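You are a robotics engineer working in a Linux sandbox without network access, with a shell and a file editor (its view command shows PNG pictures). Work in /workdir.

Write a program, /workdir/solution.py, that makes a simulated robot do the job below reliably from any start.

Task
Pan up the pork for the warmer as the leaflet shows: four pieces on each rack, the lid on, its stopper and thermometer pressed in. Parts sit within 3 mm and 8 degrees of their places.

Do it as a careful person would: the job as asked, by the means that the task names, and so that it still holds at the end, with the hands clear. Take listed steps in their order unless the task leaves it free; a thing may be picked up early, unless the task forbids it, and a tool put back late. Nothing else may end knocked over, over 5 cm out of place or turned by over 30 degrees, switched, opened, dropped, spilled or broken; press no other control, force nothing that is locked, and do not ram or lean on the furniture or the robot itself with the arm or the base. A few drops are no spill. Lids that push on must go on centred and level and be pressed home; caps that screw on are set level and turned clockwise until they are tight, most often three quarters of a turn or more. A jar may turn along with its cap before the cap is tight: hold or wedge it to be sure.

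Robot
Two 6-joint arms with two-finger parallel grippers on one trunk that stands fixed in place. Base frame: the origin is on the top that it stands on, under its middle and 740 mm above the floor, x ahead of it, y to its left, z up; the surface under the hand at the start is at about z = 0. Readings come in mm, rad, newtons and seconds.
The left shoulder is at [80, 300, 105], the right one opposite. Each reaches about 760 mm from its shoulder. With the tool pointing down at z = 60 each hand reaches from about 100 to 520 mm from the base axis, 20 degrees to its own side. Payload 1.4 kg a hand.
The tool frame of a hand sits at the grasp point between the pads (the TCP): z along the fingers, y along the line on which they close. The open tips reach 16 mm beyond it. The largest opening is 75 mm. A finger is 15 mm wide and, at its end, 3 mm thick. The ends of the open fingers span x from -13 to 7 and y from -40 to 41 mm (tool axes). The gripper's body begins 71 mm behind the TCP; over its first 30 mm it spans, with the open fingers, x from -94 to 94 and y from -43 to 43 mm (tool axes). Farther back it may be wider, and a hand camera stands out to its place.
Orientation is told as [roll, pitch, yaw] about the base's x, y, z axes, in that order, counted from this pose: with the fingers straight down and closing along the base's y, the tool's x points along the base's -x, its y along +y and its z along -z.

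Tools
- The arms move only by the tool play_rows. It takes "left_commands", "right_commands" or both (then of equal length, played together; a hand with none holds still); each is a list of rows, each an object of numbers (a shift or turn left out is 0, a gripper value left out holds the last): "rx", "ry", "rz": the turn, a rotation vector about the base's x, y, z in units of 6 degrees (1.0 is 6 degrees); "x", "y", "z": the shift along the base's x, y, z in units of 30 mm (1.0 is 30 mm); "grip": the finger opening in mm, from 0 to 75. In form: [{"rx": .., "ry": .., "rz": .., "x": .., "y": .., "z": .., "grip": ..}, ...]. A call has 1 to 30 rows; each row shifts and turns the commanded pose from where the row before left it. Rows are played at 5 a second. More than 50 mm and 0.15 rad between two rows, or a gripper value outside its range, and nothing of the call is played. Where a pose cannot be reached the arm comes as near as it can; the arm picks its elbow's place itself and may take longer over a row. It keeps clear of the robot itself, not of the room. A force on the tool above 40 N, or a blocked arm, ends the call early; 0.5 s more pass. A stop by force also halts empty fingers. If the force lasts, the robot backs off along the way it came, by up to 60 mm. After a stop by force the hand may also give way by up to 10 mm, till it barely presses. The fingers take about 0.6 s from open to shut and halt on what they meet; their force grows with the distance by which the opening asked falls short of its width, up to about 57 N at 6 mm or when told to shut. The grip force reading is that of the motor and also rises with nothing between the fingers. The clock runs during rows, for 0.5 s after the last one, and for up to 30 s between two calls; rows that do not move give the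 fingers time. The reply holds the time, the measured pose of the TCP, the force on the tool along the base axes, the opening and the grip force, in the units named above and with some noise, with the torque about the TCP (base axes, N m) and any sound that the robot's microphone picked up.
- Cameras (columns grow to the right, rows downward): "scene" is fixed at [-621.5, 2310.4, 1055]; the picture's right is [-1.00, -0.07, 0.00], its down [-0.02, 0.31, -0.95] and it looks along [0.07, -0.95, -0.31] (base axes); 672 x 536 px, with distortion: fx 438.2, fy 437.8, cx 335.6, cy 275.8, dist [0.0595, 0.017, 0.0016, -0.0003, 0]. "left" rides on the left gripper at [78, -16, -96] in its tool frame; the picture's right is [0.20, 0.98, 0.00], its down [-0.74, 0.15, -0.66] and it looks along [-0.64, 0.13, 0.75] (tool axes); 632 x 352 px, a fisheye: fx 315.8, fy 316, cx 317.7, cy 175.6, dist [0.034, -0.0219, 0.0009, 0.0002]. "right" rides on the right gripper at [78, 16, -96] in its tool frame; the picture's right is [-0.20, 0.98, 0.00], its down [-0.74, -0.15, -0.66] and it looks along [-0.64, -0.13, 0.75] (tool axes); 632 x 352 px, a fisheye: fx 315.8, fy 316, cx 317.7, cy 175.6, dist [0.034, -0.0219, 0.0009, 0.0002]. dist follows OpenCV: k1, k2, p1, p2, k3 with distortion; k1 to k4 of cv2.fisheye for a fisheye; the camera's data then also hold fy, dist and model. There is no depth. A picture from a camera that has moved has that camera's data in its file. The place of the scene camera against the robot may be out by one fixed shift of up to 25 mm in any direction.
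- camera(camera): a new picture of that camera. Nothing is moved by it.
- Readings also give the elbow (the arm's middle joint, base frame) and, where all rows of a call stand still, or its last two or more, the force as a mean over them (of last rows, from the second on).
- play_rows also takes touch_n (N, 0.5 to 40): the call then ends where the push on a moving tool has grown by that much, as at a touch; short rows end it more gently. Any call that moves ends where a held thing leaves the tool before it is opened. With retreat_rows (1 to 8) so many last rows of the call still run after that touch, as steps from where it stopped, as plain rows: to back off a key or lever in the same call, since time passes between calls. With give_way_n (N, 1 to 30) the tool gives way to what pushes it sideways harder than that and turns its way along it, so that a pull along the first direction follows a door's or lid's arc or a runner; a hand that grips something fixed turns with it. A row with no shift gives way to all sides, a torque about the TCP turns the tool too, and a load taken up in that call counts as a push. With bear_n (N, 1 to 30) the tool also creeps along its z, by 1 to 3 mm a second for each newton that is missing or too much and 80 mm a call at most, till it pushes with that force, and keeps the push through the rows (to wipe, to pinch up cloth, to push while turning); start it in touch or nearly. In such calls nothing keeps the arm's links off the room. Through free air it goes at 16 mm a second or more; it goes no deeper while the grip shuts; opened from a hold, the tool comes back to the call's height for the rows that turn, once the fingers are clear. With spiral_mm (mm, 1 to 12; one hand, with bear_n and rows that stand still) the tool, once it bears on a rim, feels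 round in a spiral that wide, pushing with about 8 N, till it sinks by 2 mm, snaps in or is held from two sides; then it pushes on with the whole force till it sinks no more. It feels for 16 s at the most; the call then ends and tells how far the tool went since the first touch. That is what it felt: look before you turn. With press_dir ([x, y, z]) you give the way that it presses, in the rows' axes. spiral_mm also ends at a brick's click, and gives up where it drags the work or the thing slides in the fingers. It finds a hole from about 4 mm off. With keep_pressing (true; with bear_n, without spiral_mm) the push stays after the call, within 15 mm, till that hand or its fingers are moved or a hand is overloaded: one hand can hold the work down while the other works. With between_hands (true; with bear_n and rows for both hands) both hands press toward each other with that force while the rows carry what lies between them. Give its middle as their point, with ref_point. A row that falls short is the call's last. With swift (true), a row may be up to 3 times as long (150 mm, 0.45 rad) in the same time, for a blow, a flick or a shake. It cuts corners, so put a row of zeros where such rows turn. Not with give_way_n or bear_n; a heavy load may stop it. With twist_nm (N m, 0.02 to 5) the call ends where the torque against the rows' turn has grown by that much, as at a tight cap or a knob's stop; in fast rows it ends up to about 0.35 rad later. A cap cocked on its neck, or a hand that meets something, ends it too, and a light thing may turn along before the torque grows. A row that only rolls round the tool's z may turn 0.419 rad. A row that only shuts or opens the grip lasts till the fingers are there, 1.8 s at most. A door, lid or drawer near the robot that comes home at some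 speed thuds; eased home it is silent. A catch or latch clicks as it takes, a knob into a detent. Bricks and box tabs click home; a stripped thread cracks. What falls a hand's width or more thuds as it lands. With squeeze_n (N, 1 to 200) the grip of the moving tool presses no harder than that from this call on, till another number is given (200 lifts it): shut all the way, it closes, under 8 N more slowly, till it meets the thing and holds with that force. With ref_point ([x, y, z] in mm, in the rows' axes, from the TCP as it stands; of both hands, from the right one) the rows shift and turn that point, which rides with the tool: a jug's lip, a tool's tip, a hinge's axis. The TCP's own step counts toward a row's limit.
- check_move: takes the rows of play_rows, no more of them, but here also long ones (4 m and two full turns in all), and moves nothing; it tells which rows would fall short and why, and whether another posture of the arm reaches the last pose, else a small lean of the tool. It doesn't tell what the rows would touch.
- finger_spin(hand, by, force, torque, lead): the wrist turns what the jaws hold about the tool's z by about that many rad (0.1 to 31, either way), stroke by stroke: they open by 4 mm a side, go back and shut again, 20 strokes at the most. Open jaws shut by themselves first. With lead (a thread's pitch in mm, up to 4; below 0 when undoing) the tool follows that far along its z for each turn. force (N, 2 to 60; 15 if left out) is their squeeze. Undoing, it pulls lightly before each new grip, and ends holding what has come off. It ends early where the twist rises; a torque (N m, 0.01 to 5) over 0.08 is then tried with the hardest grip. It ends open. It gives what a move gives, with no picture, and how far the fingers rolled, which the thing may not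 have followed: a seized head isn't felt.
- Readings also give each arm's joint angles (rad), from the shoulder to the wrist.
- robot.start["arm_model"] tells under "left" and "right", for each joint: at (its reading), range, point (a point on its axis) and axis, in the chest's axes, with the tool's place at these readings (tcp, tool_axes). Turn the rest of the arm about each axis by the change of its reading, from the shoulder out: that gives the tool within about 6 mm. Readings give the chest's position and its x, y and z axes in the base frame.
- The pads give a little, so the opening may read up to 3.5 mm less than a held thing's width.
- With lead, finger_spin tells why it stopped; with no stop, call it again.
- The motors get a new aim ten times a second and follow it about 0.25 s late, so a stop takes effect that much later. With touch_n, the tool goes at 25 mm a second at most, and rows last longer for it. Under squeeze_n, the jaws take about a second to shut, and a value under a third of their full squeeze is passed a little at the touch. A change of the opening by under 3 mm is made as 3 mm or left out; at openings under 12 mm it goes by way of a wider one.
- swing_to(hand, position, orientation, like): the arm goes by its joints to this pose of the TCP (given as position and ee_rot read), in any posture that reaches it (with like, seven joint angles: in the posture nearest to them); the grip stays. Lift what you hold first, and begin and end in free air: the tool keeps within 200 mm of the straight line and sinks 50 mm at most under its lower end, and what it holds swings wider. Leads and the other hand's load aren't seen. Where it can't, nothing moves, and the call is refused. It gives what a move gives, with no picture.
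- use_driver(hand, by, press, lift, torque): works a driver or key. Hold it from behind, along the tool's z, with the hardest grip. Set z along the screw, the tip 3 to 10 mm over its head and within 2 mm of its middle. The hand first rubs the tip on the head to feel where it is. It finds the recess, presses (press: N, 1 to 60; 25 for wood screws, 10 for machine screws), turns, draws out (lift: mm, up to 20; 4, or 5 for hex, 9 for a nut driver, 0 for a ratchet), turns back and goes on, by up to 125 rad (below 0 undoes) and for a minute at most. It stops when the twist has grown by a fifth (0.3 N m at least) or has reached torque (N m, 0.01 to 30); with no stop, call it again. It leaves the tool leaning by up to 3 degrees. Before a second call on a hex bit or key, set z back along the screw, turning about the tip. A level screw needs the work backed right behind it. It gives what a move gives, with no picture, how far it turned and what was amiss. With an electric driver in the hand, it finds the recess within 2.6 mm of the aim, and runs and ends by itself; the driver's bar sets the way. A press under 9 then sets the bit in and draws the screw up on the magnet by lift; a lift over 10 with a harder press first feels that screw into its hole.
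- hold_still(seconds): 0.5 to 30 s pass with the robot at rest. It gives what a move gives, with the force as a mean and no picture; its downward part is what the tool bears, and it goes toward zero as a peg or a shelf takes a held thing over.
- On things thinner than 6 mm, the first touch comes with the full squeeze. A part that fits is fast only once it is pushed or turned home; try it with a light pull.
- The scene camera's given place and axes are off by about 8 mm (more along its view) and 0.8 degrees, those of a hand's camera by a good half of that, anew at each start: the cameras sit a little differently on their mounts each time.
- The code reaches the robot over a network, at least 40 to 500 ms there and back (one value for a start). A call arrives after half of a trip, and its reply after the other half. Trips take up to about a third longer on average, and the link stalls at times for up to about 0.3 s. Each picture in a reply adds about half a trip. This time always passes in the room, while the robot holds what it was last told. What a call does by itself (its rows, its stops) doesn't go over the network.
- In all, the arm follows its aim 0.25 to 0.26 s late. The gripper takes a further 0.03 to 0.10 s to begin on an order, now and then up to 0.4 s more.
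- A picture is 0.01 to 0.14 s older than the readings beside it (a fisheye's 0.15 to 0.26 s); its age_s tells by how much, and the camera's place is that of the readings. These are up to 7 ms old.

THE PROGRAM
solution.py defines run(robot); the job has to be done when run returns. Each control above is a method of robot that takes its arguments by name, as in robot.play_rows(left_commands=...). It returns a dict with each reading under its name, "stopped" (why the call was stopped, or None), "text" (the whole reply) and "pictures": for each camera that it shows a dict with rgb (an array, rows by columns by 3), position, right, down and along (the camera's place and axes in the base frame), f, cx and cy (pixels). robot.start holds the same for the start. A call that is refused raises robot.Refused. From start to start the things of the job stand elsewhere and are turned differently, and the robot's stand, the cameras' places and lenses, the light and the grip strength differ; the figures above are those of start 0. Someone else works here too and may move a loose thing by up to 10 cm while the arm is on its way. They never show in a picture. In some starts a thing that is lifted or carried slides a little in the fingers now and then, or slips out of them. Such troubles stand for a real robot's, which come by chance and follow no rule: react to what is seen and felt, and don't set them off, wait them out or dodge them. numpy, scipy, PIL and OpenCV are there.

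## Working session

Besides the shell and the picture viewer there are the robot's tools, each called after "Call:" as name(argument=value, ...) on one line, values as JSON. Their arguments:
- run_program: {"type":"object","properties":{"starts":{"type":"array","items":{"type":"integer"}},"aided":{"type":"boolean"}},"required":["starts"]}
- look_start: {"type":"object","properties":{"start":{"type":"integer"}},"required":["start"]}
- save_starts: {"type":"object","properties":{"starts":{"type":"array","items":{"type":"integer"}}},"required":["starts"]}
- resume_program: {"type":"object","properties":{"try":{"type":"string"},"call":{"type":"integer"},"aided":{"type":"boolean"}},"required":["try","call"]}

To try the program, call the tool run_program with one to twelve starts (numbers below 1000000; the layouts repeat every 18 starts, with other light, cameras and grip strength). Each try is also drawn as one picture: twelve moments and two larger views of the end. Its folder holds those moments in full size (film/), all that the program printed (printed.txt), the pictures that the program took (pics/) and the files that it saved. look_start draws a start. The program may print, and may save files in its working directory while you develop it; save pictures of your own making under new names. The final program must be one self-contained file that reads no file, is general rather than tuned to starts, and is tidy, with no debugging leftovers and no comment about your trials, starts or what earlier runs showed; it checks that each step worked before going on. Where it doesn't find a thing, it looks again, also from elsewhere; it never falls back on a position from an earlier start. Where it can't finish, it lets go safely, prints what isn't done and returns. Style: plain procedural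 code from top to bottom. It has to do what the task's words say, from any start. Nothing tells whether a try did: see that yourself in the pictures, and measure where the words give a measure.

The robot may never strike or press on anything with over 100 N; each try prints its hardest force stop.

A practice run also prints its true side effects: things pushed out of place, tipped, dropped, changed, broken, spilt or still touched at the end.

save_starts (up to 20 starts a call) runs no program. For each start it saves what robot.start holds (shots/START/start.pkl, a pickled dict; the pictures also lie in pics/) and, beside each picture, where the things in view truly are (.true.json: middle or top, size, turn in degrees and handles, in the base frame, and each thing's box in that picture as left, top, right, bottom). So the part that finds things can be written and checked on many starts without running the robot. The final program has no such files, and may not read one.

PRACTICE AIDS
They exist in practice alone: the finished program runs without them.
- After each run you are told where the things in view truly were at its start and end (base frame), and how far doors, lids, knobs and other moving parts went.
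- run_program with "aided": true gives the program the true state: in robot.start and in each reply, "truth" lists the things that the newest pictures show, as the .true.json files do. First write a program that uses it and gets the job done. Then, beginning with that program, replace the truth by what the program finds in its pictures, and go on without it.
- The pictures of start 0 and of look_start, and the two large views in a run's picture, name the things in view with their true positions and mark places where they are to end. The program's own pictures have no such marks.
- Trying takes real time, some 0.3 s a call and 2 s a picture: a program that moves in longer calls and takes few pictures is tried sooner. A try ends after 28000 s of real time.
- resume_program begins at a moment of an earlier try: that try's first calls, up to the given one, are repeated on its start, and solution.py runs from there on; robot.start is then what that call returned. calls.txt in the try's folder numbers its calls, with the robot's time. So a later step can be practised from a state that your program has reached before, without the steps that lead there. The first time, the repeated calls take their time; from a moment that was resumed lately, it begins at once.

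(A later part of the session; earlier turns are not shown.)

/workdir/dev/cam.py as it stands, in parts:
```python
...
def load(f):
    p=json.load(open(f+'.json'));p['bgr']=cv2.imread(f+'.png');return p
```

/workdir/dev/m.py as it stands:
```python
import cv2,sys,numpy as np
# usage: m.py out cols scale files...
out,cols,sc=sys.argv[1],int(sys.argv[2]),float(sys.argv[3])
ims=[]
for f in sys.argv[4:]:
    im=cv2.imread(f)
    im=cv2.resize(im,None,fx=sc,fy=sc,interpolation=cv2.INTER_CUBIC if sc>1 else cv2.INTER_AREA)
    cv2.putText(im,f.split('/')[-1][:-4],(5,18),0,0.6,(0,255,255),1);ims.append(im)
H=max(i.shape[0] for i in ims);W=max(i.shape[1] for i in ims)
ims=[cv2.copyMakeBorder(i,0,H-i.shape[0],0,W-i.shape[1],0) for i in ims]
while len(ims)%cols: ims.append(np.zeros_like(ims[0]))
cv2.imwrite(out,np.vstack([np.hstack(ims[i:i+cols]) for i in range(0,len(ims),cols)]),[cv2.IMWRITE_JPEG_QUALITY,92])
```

Call:
run_program(starts=[0,1,2,3,5,6,7,9,12,14,16,17], aided=true)

```text
start 0: the program ran to its end; ended at 128 s after 64 calls; force stops 0; side effects: none; picture: runs/006_start0/film.png
truly, at the start (base frame, mm): small roaster pan middle [322.0, 311.0, 30.0], turned 178.0 degrees; low pan rack middle [93.0, 589.0, 21.0], turned 66.0 degrees; tall pan rack middle [427.0, 593.0, 47.0], turned -95.0 degrees; pork piece middle [273.0, 111.0, 20.0], turned 32.0 degrees; pork piece middle [232.0, -60.0, 38.0], turned 20.0 degrees; pork piece middle [328.0, -310.0, 20.0], turned 170.0 degrees; pork piece middle [406.0, -16.0, 38.0], turned 124.0 degrees; pork piece middle [630.0, -56.0, 20.0], turned 136.0 degrees; pork piece middle [469.0, -287.0, 29.0], turned -88.0 degrees; pork piece middle [219.0, -235.0, 38.0], turned -117.0 degrees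; pork piece middle [535.0, -161.0, 20.0], turned -12.0 degrees; domed pan lid middle [635.0, 196.0, 57.0], turned 81.0 degrees; vent stopper middle [394.0, -203.0, 33.0], turned 7.0 degrees; pan thermometer middle [537.0, -70.0, 23.0], turned -90.0 degrees; cooling grate middle [342.0, -100.0, 9.0], turned -90.0 degrees; leaflet middle [648.0, 627.0, 133.0], turned -87.0 degrees
truly, at the end (base frame, mm): small roaster pan middle [322.0, 311.0, 30.0], turned 178.0 degrees; low pan rack middle [93.0, 589.0, 21.0], turned 66.0 degrees; tall pan rack middle [427.0, 593.0, 47.0], turned -95.0 degrees; pork piece middle [273.0, 111.0, 20.0], turned 32.0 degrees; pork piece middle [232.0, -60.0, 38.0], turned 20.0 degrees; pork piece middle [328.0, -310.0, 20.0], turned 170.0 degrees; pork piece middle [406.0, -16.0, 38.0], turned 124.0 degrees; pork piece middle [630.0, -56.0, 20.0], turned 136.0 degrees; pork piece middle [535.0, -161.0, 20.0], turned -12.0 degrees; domed pan lid middle [635.0, 196.0, 57.0], turned 81.0 degrees; pan thermometer middle [537.0, -70.0, 23.0], turned -90.0 degrees
real 224 s, cpu 1 s

start 1: the program ran to its end; ended at 96 s after 64 calls; force stops 0; side effects: none; picture: runs/006_start1/film.png
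truly, at the start (base frame, mm): small roaster pan middle [317.0, 250.0, 30.0], turned -90.0 degrees; low pan rack middle [176.0, 571.0, 21.0], turned 155.0 degrees; tall pan rack middle [437.0, 587.0, 47.0], turned -88.0 degrees; pork piece middle [180.0, 18.0, 20.0], turned -90.0 degrees; pork piece middle [274.0, -62.0, 38.0], turned -4.0 degrees; pork piece middle [401.0, -198.0, 38.0], turned -146.0 degrees; pork piece middle [231.0, -313.0, 22.0], turned -23.0 degrees; pork piece middle [385.0, 43.0, 38.0], turned -17.0 degrees; pork piece middle [634.0, 5.0, 20.0], turned -145.0 degrees; pork piece middle [397.0, -99.0, 38.0], turned 9.0 degrees; pork piece middle [359.0, -311.0, 20.0], turned -96.0 degrees; domed pan lid middle [596.0, 309.0, 57.0], turned -179.0 degrees; vent stopper middle [507.0, -172.0, 15.0], turned -7.0 degrees; pan thermometer middle [572.0, 112.0, 19.0], turned 47.0 degrees; cooling grate middle [342.0, -100.0, 9.0], turned -90.0 degrees; leaflet middle [631.0, 645.0, 133.0], turned -91.0 degrees
truly, at the end (base frame, mm): small roaster pan middle [317.0, 250.0, 30.0], turned -90.0 degrees; low pan rack middle [176.0, 571.0, 21.0], turned 155.0 degrees; tall pan rack middle [437.0, 587.0, 47.0], turned -88.0 degrees; pork piece middle [180.0, 18.0, 20.0], turned -90.0 degrees; pork piece middle [274.0, -62.0, 38.0], turned -4.0 degrees; pork piece middle [401.0, -198.0, 38.0], turned -146.0 degrees; pork piece middle [231.0, -313.0, 22.0], turned -23.0 degrees; pork piece middle [385.0, 43.0, 38.0], turned -17.0 degrees; pork piece middle [634.0, 5.0, 20.0], turned -145.0 degrees; pork piece middle [397.0, -99.0, 38.0], turned 9.0 degrees; pork piece middle [359.0, -311.0, 20.0], turned -96.0 degrees; domed pan lid middle [596.0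, 309.0, 57.0], turned -179.0 degrees; vent stopper middle [507.0, -172.0, 15.0], turned -7.0 degrees; pan thermometer middle [572.0, 112.0, 19.0], turned 47.0 degrees
real 183 s, cpu 1 s

start 2: the program ran to its end; ended at 97 s after 64 calls; force stops 0; side effects: none; picture: runs/006_start2/film.png
truly, at the start (base frame, mm): small roaster pan middle [231.0, 231.0, 30.0], turned -89.0 degrees; low pan rack middle [161.0, 592.0, 21.0], turned 101.0 degrees; tall pan rack middle [356.0, 559.0, 47.0], turned -86.0 degrees; pork piece middle [226.0, 16.0, 38.0], turned 3.0 degrees; pork piece middle [121.0, -15.0, 20.0], turned -97.0 degrees; pork piece middle [364.0, -295.0, 20.0], turned -31.0 degrees; pork piece middle [193.0, -193.0, 38.0], turned -33.0 degrees; pork piece middle [362.0, 15.0, 38.0], turned -3.0 degrees; pork piece middle [573.0, -45.0, 20.0], turned 138.0 degrees; pork piece middle [361.0, -137.0, 38.0], turned 0.0 degrees; pork piece middle [361.0, -213.0, 38.0], turned 3.0 degrees; domed pan lid middle [542.0, 223.0, 57.0], turned -17.0 degrees; vent stopper middle [516.0, 34.0, 15.0], turned 171.0 degrees; pan thermometer middle [569.0, -146.0, 19.0], turned 153.0 degrees; cooling grate middle [293.0, -98.0, 9.0], turned -90.0 degrees; leaflet middle [587.0, 615.0, 133.0], turned -87.0 degrees
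truly, at the end (base frame, mm): small roaster pan middle [231.0, 231.0, 30.0], turned -89.0 degrees; low pan rack middle [161.0, 592.0, 21.0], turned 101.0 degrees; tall pan rack middle [356.0, 559.0, 47.0], turned -86.0 degrees; pork piece middle [226.0, 16.0, 38.0], turned 3.0 degrees; pork piece middle [121.0, -15.0, 20.0], turned -97.0 degrees; pork piece middle [193.0, -193.0, 38.0], turned -33.0 degrees; pork piece middle [362.0, 15.0, 38.0], turned -3.0 degrees; pork piece middle [573.0, -45.0, 20.0], turned 138.0 degrees; pork piece middle [361.0, -137.0, 38.0], turned 0.0 degrees; domed pan lid middle [542.0, 223.0, 57.0], turned -17.0 degrees; vent stopper middle [516.0, 34.0, 15.0], turned 171.0 degrees; pan thermometer middle [569.0, -146.0, 19.0], turned 153.0 degrees
real 169 s, cpu 1 s

start 3: the program ran to its end; ended at 101 s after 64 calls; force stops 0; side effects: none; picture: runs/006_start3/film.png
truly, at the start (base frame, mm): small roaster pan middle [335.0, 254.0, 30.0], turned -91.0 degrees; low pan rack middle [180.0, 555.0, 21.0], turned -176.0 degrees; tall pan rack middle [432.0, 616.0, 47.0], turned -91.0 degrees; pork piece middle [304.0, -1.0, 38.0], turned -45.0 degrees; pork piece middle [255.0, -124.0, 38.0], turned 53.0 degrees; pork piece middle [268.0, -290.0, 20.0], turned 174.0 degrees; pork piece middle [274.0, -214.0, 38.0], turned -2.0 degrees; pork piece middle [409.0, -304.0, 20.0], turned -9.0 degrees; pork piece middle [410.0, -138.0, 38.0], turned 0.0 degrees; pork piece middle [534.0, -223.0, 20.0], turned 132.0 degrees; domed pan lid middle [549.0, 248.0, 57.0], turned -86.0 degrees; vent stopper middle [411.0, 36.0, 33.0], turned -29.0 degrees; pan thermometer middle [719.0, -25.0, 19.0], turned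 -122.0 degrees; cooling grate middle [342.0, -100.0, 9.0], turned -90.0 degrees; leaflet middle [663.0, 645.0, 133.0], turned -91.0 degrees
truly, at the end (base frame, mm): small roaster pan middle [335.0, 254.0, 30.0], turned -91.0 degrees; low pan rack middle [180.0, 555.0, 21.0], turned -176.0 degrees; tall pan rack middle [432.0, 616.0, 47.0], turned -91.0 degrees; pork piece middle [304.0, -1.0, 38.0], turned -45.0 degrees; pork piece middle [255.0, -124.0, 38.0], turned 53.0 degrees; pork piece middle [274.0, -214.0, 38.0], turned -2.0 degrees; pork piece middle [409.0, -304.0, 20.0], turned -9.0 degrees; pork piece middle [184.0, 94.0, 20.0], turned 93.0 degrees; pork piece middle [410.0, -138.0, 38.0], turned 0.0 degrees; pork piece middle [534.0, -223.0, 20.0], turned 132.0 degrees; domed pan lid middle [549.0, 248.0, 57.0], turned -86.0 degrees; vent stopper middle [411.0, 36.0, 33.0], turned -29.0 degrees; pan thermometer middle [719.0, -25.0, 19.0], turned -122.0 degrees
real 178 s, cpu 1 s

start 5: the program ran to its end; ended at 104 s after 64 calls; force stops 0; side effects: none; picture: runs/006_start5/film.png
truly, at the start (base frame, mm): small roaster pan middle [317.0, 250.0, 30.0], turned -90.0 degrees; low pan rack middle [105.0, 583.0, 21.0], turned -137.0 degrees; tall pan rack middle [425.0, 565.0, 47.0], turned -88.0 degrees; pork piece middle [181.0, 221.0, 20.0], turned -94.0 degrees; pork piece middle [179.0, -59.0, 30.0], turned 9.0 degrees; pork piece middle [185.0, -155.0, 29.0], turned -132.0 degrees; pork piece middle [250.0, -289.0, 20.0], turned 176.0 degrees; pork piece middle [394.0, 19.0, 38.0], turned -113.0 degrees; pork piece middle [448.0, -157.0, 38.0], turned 103.0 degrees; pork piece middle [275.0, 37.0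, 38.0], turned 175.0 degrees; pork piece middle [538.0, -198.0, 20.0], turned -87.0 degrees; domed pan lid middle [542.0, 253.0, 57.0], turned -90.0 degrees; vent stopper middle [379.0, -218.0, 33.0], turned 10.0 degrees; pan thermometer middle [544.0, 45.0, 19.0], turned -158.0 degrees; cooling grate middle [342.0, -100.0, 9.0], turned -90.0 degrees; leaflet middle [660.0, 642.0, 133.0], turned -88.0 degrees
truly, at the end (base frame, mm): small roaster pan middle [317.0, 250.0, 30.0], turned -90.0 degrees; low pan rack middle [105.0, 583.0, 21.0], turned -137.0 degrees; tall pan rack middle [425.0, 565.0, 47.0], turned -88.0 degrees; pork piece middle [181.0, 221.0, 20.0], turned -94.0 degrees; pork piece middle [179.0, -59.0, 30.0], turned 9.0 degrees; pork piece middle [394.0, 19.0, 38.0], turned -113.0 degrees; pork piece middle [448.0, -157.0, 38.0], turned 103.0 degrees; pork piece middle [275.0, 37.0, 38.0], turned 175.0 degrees; pork piece middle [538.0, -198.0, 20.0], turned -87.0 degrees; domed pan lid middle [542.0, 253.0, 57.0], turned -90.0 degrees; pan thermometer middle [544.0, 45.0, 19.0], turned -158.0 degrees
real 194 s, cpu 1 s

start 6: the program ran to its end; ended at 96 s after 64 calls; force stops 0; side effects: none; picture: runs/006_start6/film.png
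truly, at the start (base frame, mm): small roaster pan middle [285.0, 257.0, 30.0], turned -78.0 degrees; low pan rack middle [230.0, 601.0, 21.0], turned 87.0 degrees; tall pan rack middle [427.0, 618.0, 47.0], turned -85.0 degrees; pork piece middle [286.0, -150.0, 38.0], turned -106.0 degrees; pork piece middle [574.0, -187.0, 20.0], turned -111.0 degrees; pork piece middle [219.0, -304.0, 22.0], turned -19.0 degrees; pork piece middle [410.0, 14.0, 38.0], turned -3.0 degrees; pork piece middle [410.0, -62.0, 38.0], turned 4.0 degrees; pork piece middle [445.0, -293.0, 20.0], turned 11.0 degrees; pork piece middle [427.0, -190.0, 38.0], turned 133.0 degrees; domed pan lid middle [567.0, 234.0, 57.0], turned -88.0 degrees; vent stopper middle [605.0, -57.0, 15.0], turned 28.0 degrees; pan thermometer middle [613.0, 30.0, 19.0], turned -106.0 degrees; cooling grate middle [342.0, -100.0, 9.0], turned -90.0 degrees; leaflet middle [648.0, 646.0, 133.0], turned -92.0 degrees
truly, at the end (base frame, mm): small roaster pan middle [285.0, 257.0, 30.0], turned -78.0 degrees; low pan rack middle [230.0, 601.0, 21.0], turned 87.0 degrees; tall pan rack middle [427.0, 618.0, 47.0], turned -85.0 degrees; pork piece middle [167.0, 22.0, 27.0], turned 28.0 degrees; pork piece middle [574.0, -187.0, 20.0], turned -111.0 degrees; pork piece middle [219.0, -304.0, 22.0], turned -19.0 degrees; pork piece middle [410.0, 14.0, 38.0], turned -3.0 degrees; pork piece middle [410.0, -62.0, 38.0], turned 4.0 degrees; pork piece middle [445.0, -293.0, 20.0], turned 11.0 degrees; pork piece middle [427.0, -190.0, 38.0], turned 133.0 degrees; domed pan lid middle [567.0, 234.0, 57.0], turned -88.0 degrees; vent stopper middle [605.0, -57.0, 15.0], turned 28.0 degrees; pan thermometer middle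 [613.0, 30.0, 19.0], turned -106.0 degrees
real 183 s, cpu 1 s

start 7: the program ran to its end; ended at 103 s after 64 calls; force stops 0; side effects: none; picture: runs/006_start7/film.png
truly, at the start (base frame, mm): small roaster pan middle [328.0, 248.0, 30.0], turned -90.0 degrees; low pan rack middle [150.0, 534.0, 21.0], turned -24.0 degrees; tall pan rack middle [462.0, 580.0, 47.0], turned 85.0 degrees; pork piece middle [174.0, 61.0, 20.0], turned -106.0 degrees; pork piece middle [233.0, -293.0, 20.0], turned 174.0 degrees; pork piece middle [573.0, -158.0, 20.0], turned -176.0 degrees; pork piece middle [274.0, -214.0, 38.0], turned -2.0 degrees; pork piece middle [525.0, 64.0, 22.0], turned 1.0 degrees; pork piece middle [410.0, -62.0, 38.0], turned 4.0 degrees; pork piece middle [237.0, -109.0, 38.0], turned -138.0 degrees; pork piece middle [459.0, -186.0, 38.0], turned 51.0 degrees; domed pan lid middle [613.0, 174.0, 57.0], turned 1.0 degrees; vent stopper middle [588.0, -56.0, 15.0], turned -167.0 degrees; pan thermometer middle [327.0, -293.0, 19.0], turned -173.0 degrees; cooling grate middle [342.0, -100.0, 9.0], turned -90.0 degrees; leaflet middle [661.0, 640.0, 133.0], turned -90.0 degrees
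truly, at the end (base frame, mm): small roaster pan middle [328.0, 248.0, 30.0], turned -90.0 degrees; low pan rack middle [150.0, 534.0, 21.0], turned -24.0 degrees; tall pan rack middle [462.0, 580.0, 47.0], turned 85.0 degrees; pork piece middle [174.0, 61.0, 20.0], turned -106.0 degrees; pork piece middle [233.0, -293.0, 20.0], turned 174.0 degrees; pork piece middle [573.0, -158.0, 20.0], turned -176.0 degrees; pork piece middle [274.0, -214.0, 38.0], turned -2.0 degrees; pork piece middle [525.0, 64.0, 22.0], turned 1.0 degrees; pork piece middle [410.0, -62.0, 38.0], turned 4.0 degrees; pork piece middle [237.0, -109.0, 38.0], turned -138.0 degrees; pork piece middle [459.0, -186.0, 38.0], turned 51.0 degrees; domed pan lid middle [613.0, 174.0, 57.0], turned 1.0 degrees; vent stopper middle [588.0, -56.0, 15.0], turned -167.0 degrees
real 187 s, cpu 1 s

start 9: the program ran to its end; ended at 106 s after 64 calls; force stops 0; side effects: none; picture: runs/006_start9/film.png
truly, at the start (base frame, mm): small roaster pan middle [199.0, 43.0, 30.0], turned 88.0 degrees; low pan rack middle [189.0, 378.0, 21.0], turned -91.0 degrees; tall pan rack middle [466.0, 420.0, 47.0], turned -84.0 degrees; pork piece middle [256.0, -197.0, 38.0], turned -10.0 degrees; pork piece middle [227.0, -321.0, 38.0], turned -10.0 degrees; pork piece middle [555.0, -407.0, 20.0], turned 35.0 degrees; pork piece middle [191.0, -505.0, 22.0], turned 171.0 degrees; pork piece middle [368.0, -72.0, 20.0], turned 66.0 degrees; pork piece middle [370.0, -302.0, 38.0], turned -9.0 degrees; pork piece middle [353.0, -376.0, 38.0], turned -13.0 degrees; pork piece middle [335.0, -450.0, 38.0], turned -10.0 degrees; domed pan lid middle [614.0, 27.0, 57.0], turned -178.0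 degrees; vent stopper middle [418.0, 113.0, 15.0], turned 156.0 degrees; pan thermometer middle [555.0, -314.0, 19.0], turned 123.0 degrees; cooling grate middle [295.0, -324.0, 9.0], turned -103.0 degrees; leaflet middle [668.0, 446.0, 133.0], turned -90.0 degrees
truly, at the end (base frame, mm): small roaster pan middle [199.0, 43.0, 30.0], turned 88.0 degrees; low pan rack middle [189.0, 378.0, 21.0], turned -91.0 degrees; tall pan rack middle [466.0, 420.0, 47.0], turned -84.0 degrees; pork piece middle [256.0, -197.0, 38.0], turned -10.0 degrees; pork piece middle [227.0, -321.0, 38.0], turned -10.0 degrees; pork piece middle [555.0, -407.0, 20.0], turned 35.0 degrees; pork piece middle [191.0, -505.0, 22.0], turned 171.0 degrees; pork piece middle [368.0, -72.0, 20.0], turned 66.0 degrees; pork piece middle [370.0, -302.0, 38.0], turned -9.0 degrees; pork piece middle [353.0, -376.0, 38.0], turned -13.0 degrees; pork piece middle [335.0, -450.0, 38.0], turned -10.0 degrees; domed pan lid middle [614.0, 27.0, 57.0], turned -178.0 degrees; vent stopper middle [418.0, 113.0, 15.0], turned 156.0 degrees; pan thermometer middle [555.0, -314.0, 19.0], turned 123.0 degrees; cooling grate middle [295.0, -324.0, 9.0], turned -103.0 degrees
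real 192 s, cpu 1 s

start 12: the program ran to its end; ended at 111 s after 64 calls; force stops 0; side effects: none; picture: runs/006_start12/film.png
truly, at the start (base frame, mm): small roaster pan middle [270.0, 257.0, 30.0], turned 80.0 degrees; low pan rack middle [140.0, 576.0, 21.0], turned 26.0 degrees; tall pan rack middle [437.0, 585.0, 47.0], turned -90.0 degrees; pork piece middle [196.0, 32.0, 33.0], turned 2.0 degrees; pork piece middle [176.0, -62.0, 27.0], turned -56.0 degrees; pork piece middle [154.0, -178.0, 22.0], turned -103.0 degrees; pork piece middle [521.0, -269.0, 22.0], turned 66.0 degrees; pork piece middle [410.0, 14.0, 38.0], turned -3.0 degrees; pork piece middle [410.0, -62.0, 38.0], turned 4.0 degrees; pork piece middle [360.0, -166.0, 38.0], turned 175.0 degrees; pork piece middle [345.0, -310.0, 20.0], turned 82.0 degrees; domed pan lid middle [567.0, 236.0, 57.0], turned -98.0 degrees; vent stopper middle [576.0, 15.0, 15.0], turned -24.0 degrees; pan thermometer middle [614.0, -78.0, 19.0], turned 57.0 degrees; cooling grate middle [342.0, -100.0, 9.0], turned -90.0 degrees; leaflet middle [645.0, 640.0, 133.0], turned -95.0 degrees
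truly, at the end (base frame, mm): small roaster pan middle [270.0, 257.0, 30.0], turned 80.0 degrees; low pan rack middle [140.0, 576.0, 21.0], turned 26.0 degrees; tall pan rack middle [437.0, 585.0, 47.0], turned -90.0 degrees; pork piece middle [196.0, 32.0, 33.0], turned 2.0 degrees; pork piece middle [176.0, -62.0, 27.0], turned -56.0 degrees; pork piece middle [154.0, -178.0, 22.0], turned -103.0 degrees; pork piece middle [521.0, -269.0, 22.0], turned 66.0 degrees; pork piece middle [410.0, 14.0, 38.0], turned -3.0 degrees; pork piece middle [410.0, -62.0, 38.0], turned 4.0 degrees; pork piece middle [360.0, -166.0, 38.0], turned 175.0 degrees; pork piece middle [345.0, -310.0, 20.0], turned 82.0 degrees; domed pan lid middle [567.0, 236.0, 57.0], turned -98.0 degrees; vent stopper middle [576.0, 15.0, 15.0], turned -24.0 degrees; pan thermometer middle [614.0, -78.0, 19.0], turned 57.0 degrees
real 200 s, cpu 1 s

start 14: the program ran to its end; ended at 126 s after 64 calls; force stops 0; side effects: none; picture: runs/006_start14/film.png
truly, at the start (base frame, mm): small roaster pan middle [267.0, 200.0, 30.0], turned -90.0 degrees; low pan rack middle [124.0, 498.0, 21.0], turned 14.0 degrees; tall pan rack middle [382.0, 530.0, 47.0], turned -86.0 degrees; pork piece middle [117.0, -33.0, 31.0], turned 145.0 degrees; pork piece middle [503.0, -244.0, 20.0], turned -119.0 degrees; pork piece middle [278.0, -361.0, 20.0], turned -66.0 degrees; pork piece middle [168.0, -166.0, 38.0], turned 153.0 degrees; pork piece middle [295.0, -17.0, 38.0], turned 156.0 degrees; pork piece middle [339.0, -104.0, 38.0], turned 5.0 degrees; pork piece middle [308.0, -179.0, 38.0], turned -161.0 degrees; pork piece middle [383.0, -303.0, 35.0], turned -109.0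 degrees; domed pan lid middle [473.0, 188.0, 57.0], turned -91.0 degrees; vent stopper middle [580.0, -30.0, 15.0], turned -108.0 degrees; pan thermometer middle [487.0, -18.0, 26.0], turned -178.0 degrees; cooling grate middle [272.0, -143.0, 9.0], turned -89.0 degrees; leaflet middle [589.0, 580.0, 133.0], turned -92.0 degrees
truly, at the end (base frame, mm): small roaster pan middle [267.0, 200.0, 30.0], turned -90.0 degrees; low pan rack middle [124.0, 498.0, 21.0], turned 14.0 degrees; tall pan rack middle [382.0, 530.0, 47.0], turned -86.0 degrees; pork piece middle [117.0, -33.0, 31.0], turned 145.0 degrees; pork piece middle [503.0, -244.0, 20.0], turned -119.0 degrees; pork piece middle [278.0, -361.0, 20.0], turned -66.0 degrees; pork piece middle [168.0, -166.0, 38.0], turned 153.0 degrees; pork piece middle [295.0, -17.0, 38.0], turned 156.0 degrees; pork piece middle [339.0, -104.0, 38.0], turned 5.0 degrees; pork piece middle [308.0, -179.0, 38.0], turned -161.0 degrees; domed pan lid middle [473.0, 188.0, 57.0], turned -91.0 degrees; vent stopper middle [580.0, -30.0, 15.0], turned -108.0 degrees; pan thermometer middle [487.0, -18.0, 26.0], turned -178.0 degrees
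real 210 s, cpu 1 s

start 16: the program ran to its end; ended at 97 s after 64 calls; force stops 0; side effects: none; picture: runs/006_start16/film.png
truly, at the start (base frame, mm): small roaster pan middle [287.0, 252.0, 30.0], turned -89.0 degrees; low pan rack middle [186.0, 634.0, 21.0], turned 88.0 degrees; tall pan rack middle [430.0, 612.0, 47.0], turned -86.0 degrees; pork piece middle [120.0, -76.0, 20.0], turned -68.0 degrees; pork piece middle [216.0, -90.0, 38.0], turned -121.0 degrees; pork piece middle [487.0, -204.0, 20.0], turned 135.0 degrees; pork piece middle [219.0, -190.0, 38.0], turned 12.0 degrees; pork piece middle [352.0, 15.0, 38.0], turned 2.0 degrees; pork piece middle [359.0, -61.0, 38.0], turned 9.0 degrees; pork piece middle [395.0, -235.0, 38.0], turned -96.0 degrees; pork piece middle [260.0, -304.0, 22.0], turned 14.0 degrees; domed pan lid middle [594.0, 246.0, 57.0], turned 155.0 degrees; vent stopper middle [634.0, -79.0, 15.0], turned 127.0 degrees; pan thermometer middle [618.0, 14.0, 19.0], turned 59.0 degrees; cooling grate middle [295.0, -105.0, 9.0], turned -85.0 degrees; leaflet middle [640.0, 629.0, 133.0], turned -88.0 degrees
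truly, at the end (base frame, mm): small roaster pan middle [287.0, 252.0, 30.0], turned -89.0 degrees; low pan rack middle [186.0, 634.0, 21.0], turned 88.0 degrees; tall pan rack middle [430.0, 612.0, 47.0], turned -86.0 degrees; pork piece middle [120.0, -76.0, 20.0], turned -68.0 degrees; pork piece middle [216.0, -90.0, 38.0], turned -121.0 degrees; pork piece middle [487.0, -204.0, 20.0], turned 135.0 degrees; pork piece middle [219.0, -190.0, 38.0], turned 12.0 degrees; pork piece middle [352.0, 15.0, 38.0], turned 2.0 degrees; pork piece middle [359.0, -61.0, 38.0], turned 9.0 degrees; pork piece middle [395.0, -235.0, 38.0], turned -96.0 degrees; pork piece middle [260.0, -304.0, 22.0], turned 14.0 degrees; domed pan lid middle [594.0, 246.0, 57.0], turned 155.0 degrees; vent stopper middle [634.0, -79.0, 15.0], turned 127.0 degrees; pan thermometer middle [618.0, 14.0, 19.0], turned 59.0 degrees
real 191 s, cpu 1 s

start 17: the program ran to its end; ended at 102 s after 64 calls; force stops 0; side effects: none; picture: runs/006_start17/film.png
truly, at the start (base frame, mm): small roaster pan middle [217.0, 78.0, 30.0], turned -97.0 degrees; low pan rack middle [164.0, 488.0, 21.0], turned 158.0 degrees; tall pan rack middle [437.0, 385.0, 47.0], turned -90.0 degrees; pork piece middle [321.0, -173.0, 38.0], turned -160.0 degrees; pork piece middle [180.0, -301.0, 20.0], turned 89.0 degrees; pork piece middle [287.0, -291.0, 38.0], turned 150.0 degrees; pork piece middle [243.0, -475.0, 31.0], turned 112.0 degrees; pork piece middle [553.0, -340.0, 20.0], turned 3.0 degrees; pork piece middle [410.0, -262.0, 38.0], turned 4.0 degrees; pork piece middle [410.0, -338.0, 38.0], turned 0.0 degrees; pork piece middle [407.0, -510.0, 20.0], turned 142.0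 degrees; domed pan lid middle [569.0, 34.0, 57.0], turned -93.0 degrees; pan thermometer middle [673.0, -174.0, 19.0], turned -171.0 degrees; leaflet middle [637.0, 427.0, 133.0], turned -88.0 degrees; cooling grate middle [342.0, -300.0, 9.0], turned -90.0 degrees
truly, at the end (base frame, mm): small roaster pan middle [217.0, 78.0, 30.0], turned -97.0 degrees; low pan rack middle [164.0, 488.0, 21.0], turned 158.0 degrees; tall pan rack middle [437.0, 385.0, 47.0], turned -90.0 degrees; pork piece middle [321.0, -173.0, 38.0], turned -160.0 degrees; pork piece middle [180.0, -301.0, 20.0], turned 89.0 degrees; pork piece middle [287.0, -291.0, 38.0], turned 150.0 degrees; pork piece middle [243.0, -475.0, 31.0], turned 112.0 degrees; pork piece middle [553.0, -340.0, 20.0], turned 3.0 degrees; pork piece middle [410.0, -338.0, 38.0], turned 0.0 degrees; pork piece middle [407.0, -510.0, 20.0], turned 142.0 degrees; domed pan lid middle [569.0, 34.0, 57.0], turned -93.0 degrees; pan thermometer middle [673.0, -174.0, 19.0], turned -171.0 degrees; cooling grate middle [342.0, -300.0, 9.0], turned -90.0 degrees
real 184 s, cpu 1 s
```

```bash
cd /workdir; cat runs/006_start1/mv.txt; python3 dev/m.py v/a.jpg 4 0.78 $(ls runs/006_start12/pics/*t.png | grep -v 000_)
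```

```text
right [ -7.  -8.   3.  12.   1. -13.] [0. 0. 0. 0. 0. 0.] [-2.   -0.94  0.65] None 10.3
right [  5. -10.   2.  -4.  10.   9.] [-2.  0.  0.  0.  0.  0.] [-1.07 -0.74 -0.07] None 13.2
right [-22.  16.  -2.  14. -14. -31.] [0. 0. 0. 0. 0. 0.] [ 0.97 -2.51 -0.43] None 17.4
right [  4. -19.  33. -12.   4.  -3.] [0. 0. 0. 0. 0. 0.] [-0.82 -0.8  -0.45] None 20.3
right [-14.  -7.   5.   5. -18. -13.] [0. 0. 0. 0. 0. 0.] [ 0.   -0.82  0.04] None 24.0
right [  4.  20. -36.  20.  16.   6.] [0. 0. 0. 0. 0. 0.] [-1.38 -1.11 -0.39] None 26.8
right [ 12.  12. -13.   7.  -4.  16.] [0. 0. 0. 0. 0. 0.] [-0.65 -0.13 -0.89] None 31.9
right [  6. -14.   2.   7.  -3.  -4.] [0. 0. 0. 0. 0. 0.] [-0.03 -0.65 -0.06] None 38.1
right [ -5.  -4.  16. -18.   6. -15.] [0. 0. 0. 2. 0. 0.] [-0.93 -1.74  0.11] None 41.8
right [10.  6. -8. 14.  8. 11.] [0. 0. 0. 0. 0. 0.] [-0.54 -0.48 -0.17] None 45.8
left [-15.  12. -16.  15. -10. -17.] [-4.  0.  0.  0. -3. -2.] [ 0.69 -1.22 -0.46] None 56.7
left [ -2. -29.  44. -14.   5.   2.] [0. 0. 0. 0. 0. 0.] [ 0.05 -1.59 -0.24] None 59.6
left [-11.  26. -18.   1.  -7. -17.] [0. 0. 0. 0. 0. 0.] [-1.38 -1.25  0.09] None 63.8
left [ -3. -10.   7.  18.   2. -13.] [0. 0. 0. 0. 0. 0.] [-0.59 -0.35 -0.11] None 66.7
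left [ -5.  12. -11.  -9. -13.  -3.] [ 0. -2.  0.  0.  0.  0.] [-0.59 -1.22 -0.28] None 70.5
left [-2.  1. 12.  3.  9. -3.] [0. 0. 0. 0. 0. 0.] [-1.7  -1.18  0.12] None 73.3
left [  9.  16. -31.  21.  -6.   2.] [0. 0. 0. 0. 0. 0.] [-0.46 -0.68 -0.63] None 78.4
left [15. -7.  0. 21. -3. 27.] [0. 0. 0. 0. 0. 0.] [-0.83 -1.25 -0.16] None 84.5
left [ -3.  -9.  10. -14.   6. -22.] [0. 0. 0. 0. 0. 0.] [-1.95 -0.83 -0.52] None 88.3
left [ 8. -1.  6.  1.  4.  6.] [0. 0. 0. 0. 0. 0.] [-1.51 -0.83 -1.01] None 92.2
```

View /workdir/v/a.jpg

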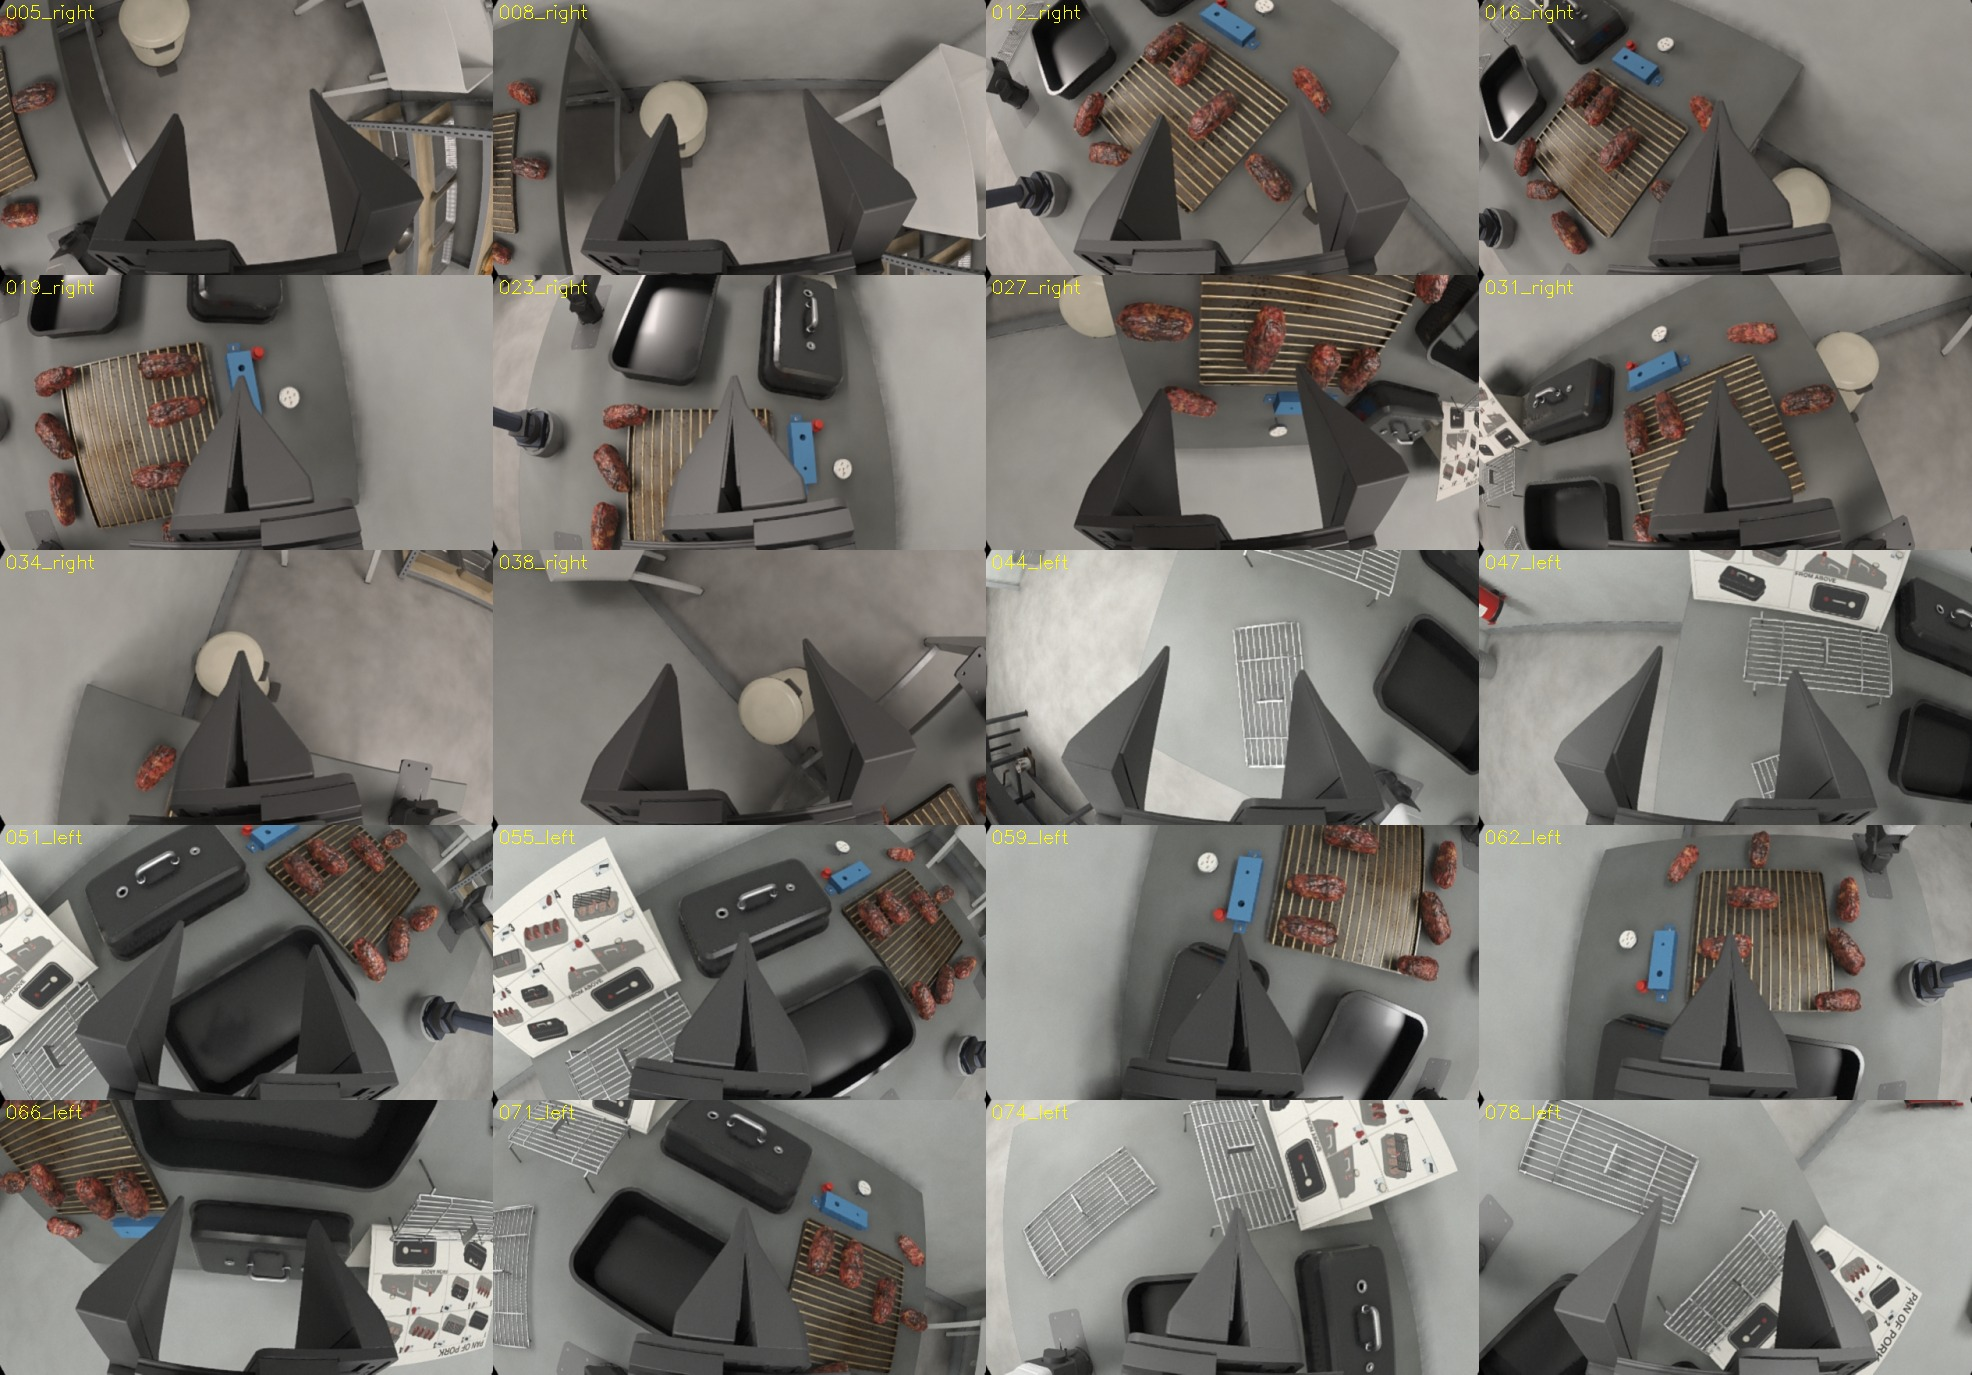

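```bash
cd /workdir; for d in runs/006*; do echo $d $(stat -c %y $d/pics/005_right.png 2>/dev/null | cut -c12-19) $(stat -c %y $d/log.pkl | cut -c12-19) $(stat -c %w $d/log.pkl | cut -c12-19); done; cat > dev/logs.py <<'E'
import pickle,glob,numpy as np,cv2,os,json
np.set_printoptions(precision=2,suppress=True,linewidth=200)
def entries(run):
    f=open(run+'/log.pkl','rb');out=[]
    while True:
        try: out.append(pickle.load(f))
        except Exception: return out
def shots(run):
    """camera shots of a logged run: dicts with hand, joints, opening, rgb, truth"""
    out=[];L=entries(run);files=sorted(f for f in glob.glob(run+'/pics/*t.png') if '/000_' not in f);k=0
    for n,name,args,d in L:
        if 'left_position' in d: prev=d
        if name=='camera':
            h=args['camera']
            if h=='scene': continue
            out.append(dict(hand=h,joints=np.delete(prev[h+'_joint angles'],2),opening=prev[h+'_grip_width'],rgb=cv2.imread(files[k])[...,::-1].copy(),truth=d.get('truth',[]),n=n,file=files[k],prev=prev));k+=1
    return out
def truth(run):
    """union of all true things seen early in the run"""
    T=[]
    for n,name,args,d in entries(run):
        for t in d.get('truth',[]):
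            if not any(t['name']==u['name'] and (t['name']!='pork piece' or np.hypot(*(np.array(t['centre'][:2])-u['centre'][:2]))<25) for u in T): T.append(t)
    return T
def grid(ims,cols,out='v/a.jpg',q=92):
    H=max(i.shape[0] for i in ims);W=max(i.shape[1] for i in ims)
    ims=[cv2.copyMakeBorder(i,0,H-i.shape[0],0,W-i.shape[1],0) for i in ims]
    while len(ims)%cols: ims.append(np.zeros_like(ims[0]))
    cv2.imwrite(out,np.vstack([np.hstack(ims[i:i+cols]) for i in range(0,len(ims),cols)]),[1,q])
E
cat > dev/f3.py <<'E'
from logs import *
ims=[]
for s in(0,7,17):
    S=shots(f'runs/006_start{s}')
    for h in('left','right'):
        for w in(0,75):
            G=[cv2.GaussianBlur(np.log(v['rgb'].astype(np.float32).mean(2)+12),(0,0),.7) for v in S if v['hand']==h and abs(v['opening']-w)<3]
            m=np.mean(G,0);ims.append(np.clip((m-3.3)*120,0,255).astype(np.uint8)[60:,50:580])
grid(ims,4)
E
python3 dev/f3.py
```

```text
runs/006_start0 00:00:00 14:18:30 14:14:46
runs/006_start1 00:00:00 14:17:51 14:14:48
runs/006_start12 00:00:00 14:18:54 14:15:34
runs/006_start14 00:00:00 14:19:59 14:16:28
runs/006_start16 00:00:00 14:17:57 14:14:47
runs/006_start17 00:00:00 14:19:36 14:16:32
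runs/006_start2 00:00:00 14:19:21 14:16:32
runs/006_start3 00:00:00 14:19:26 14:16:28
runs/006_start5 00:00:00 14:17:57 14:14:42
runs/006_start6 00:00:00 14:18:33 14:15:31
runs/006_start7 00:00:00 14:18:41 14:15:34
runs/006_start9 00:00:00 14:18:42 14:15:30
```

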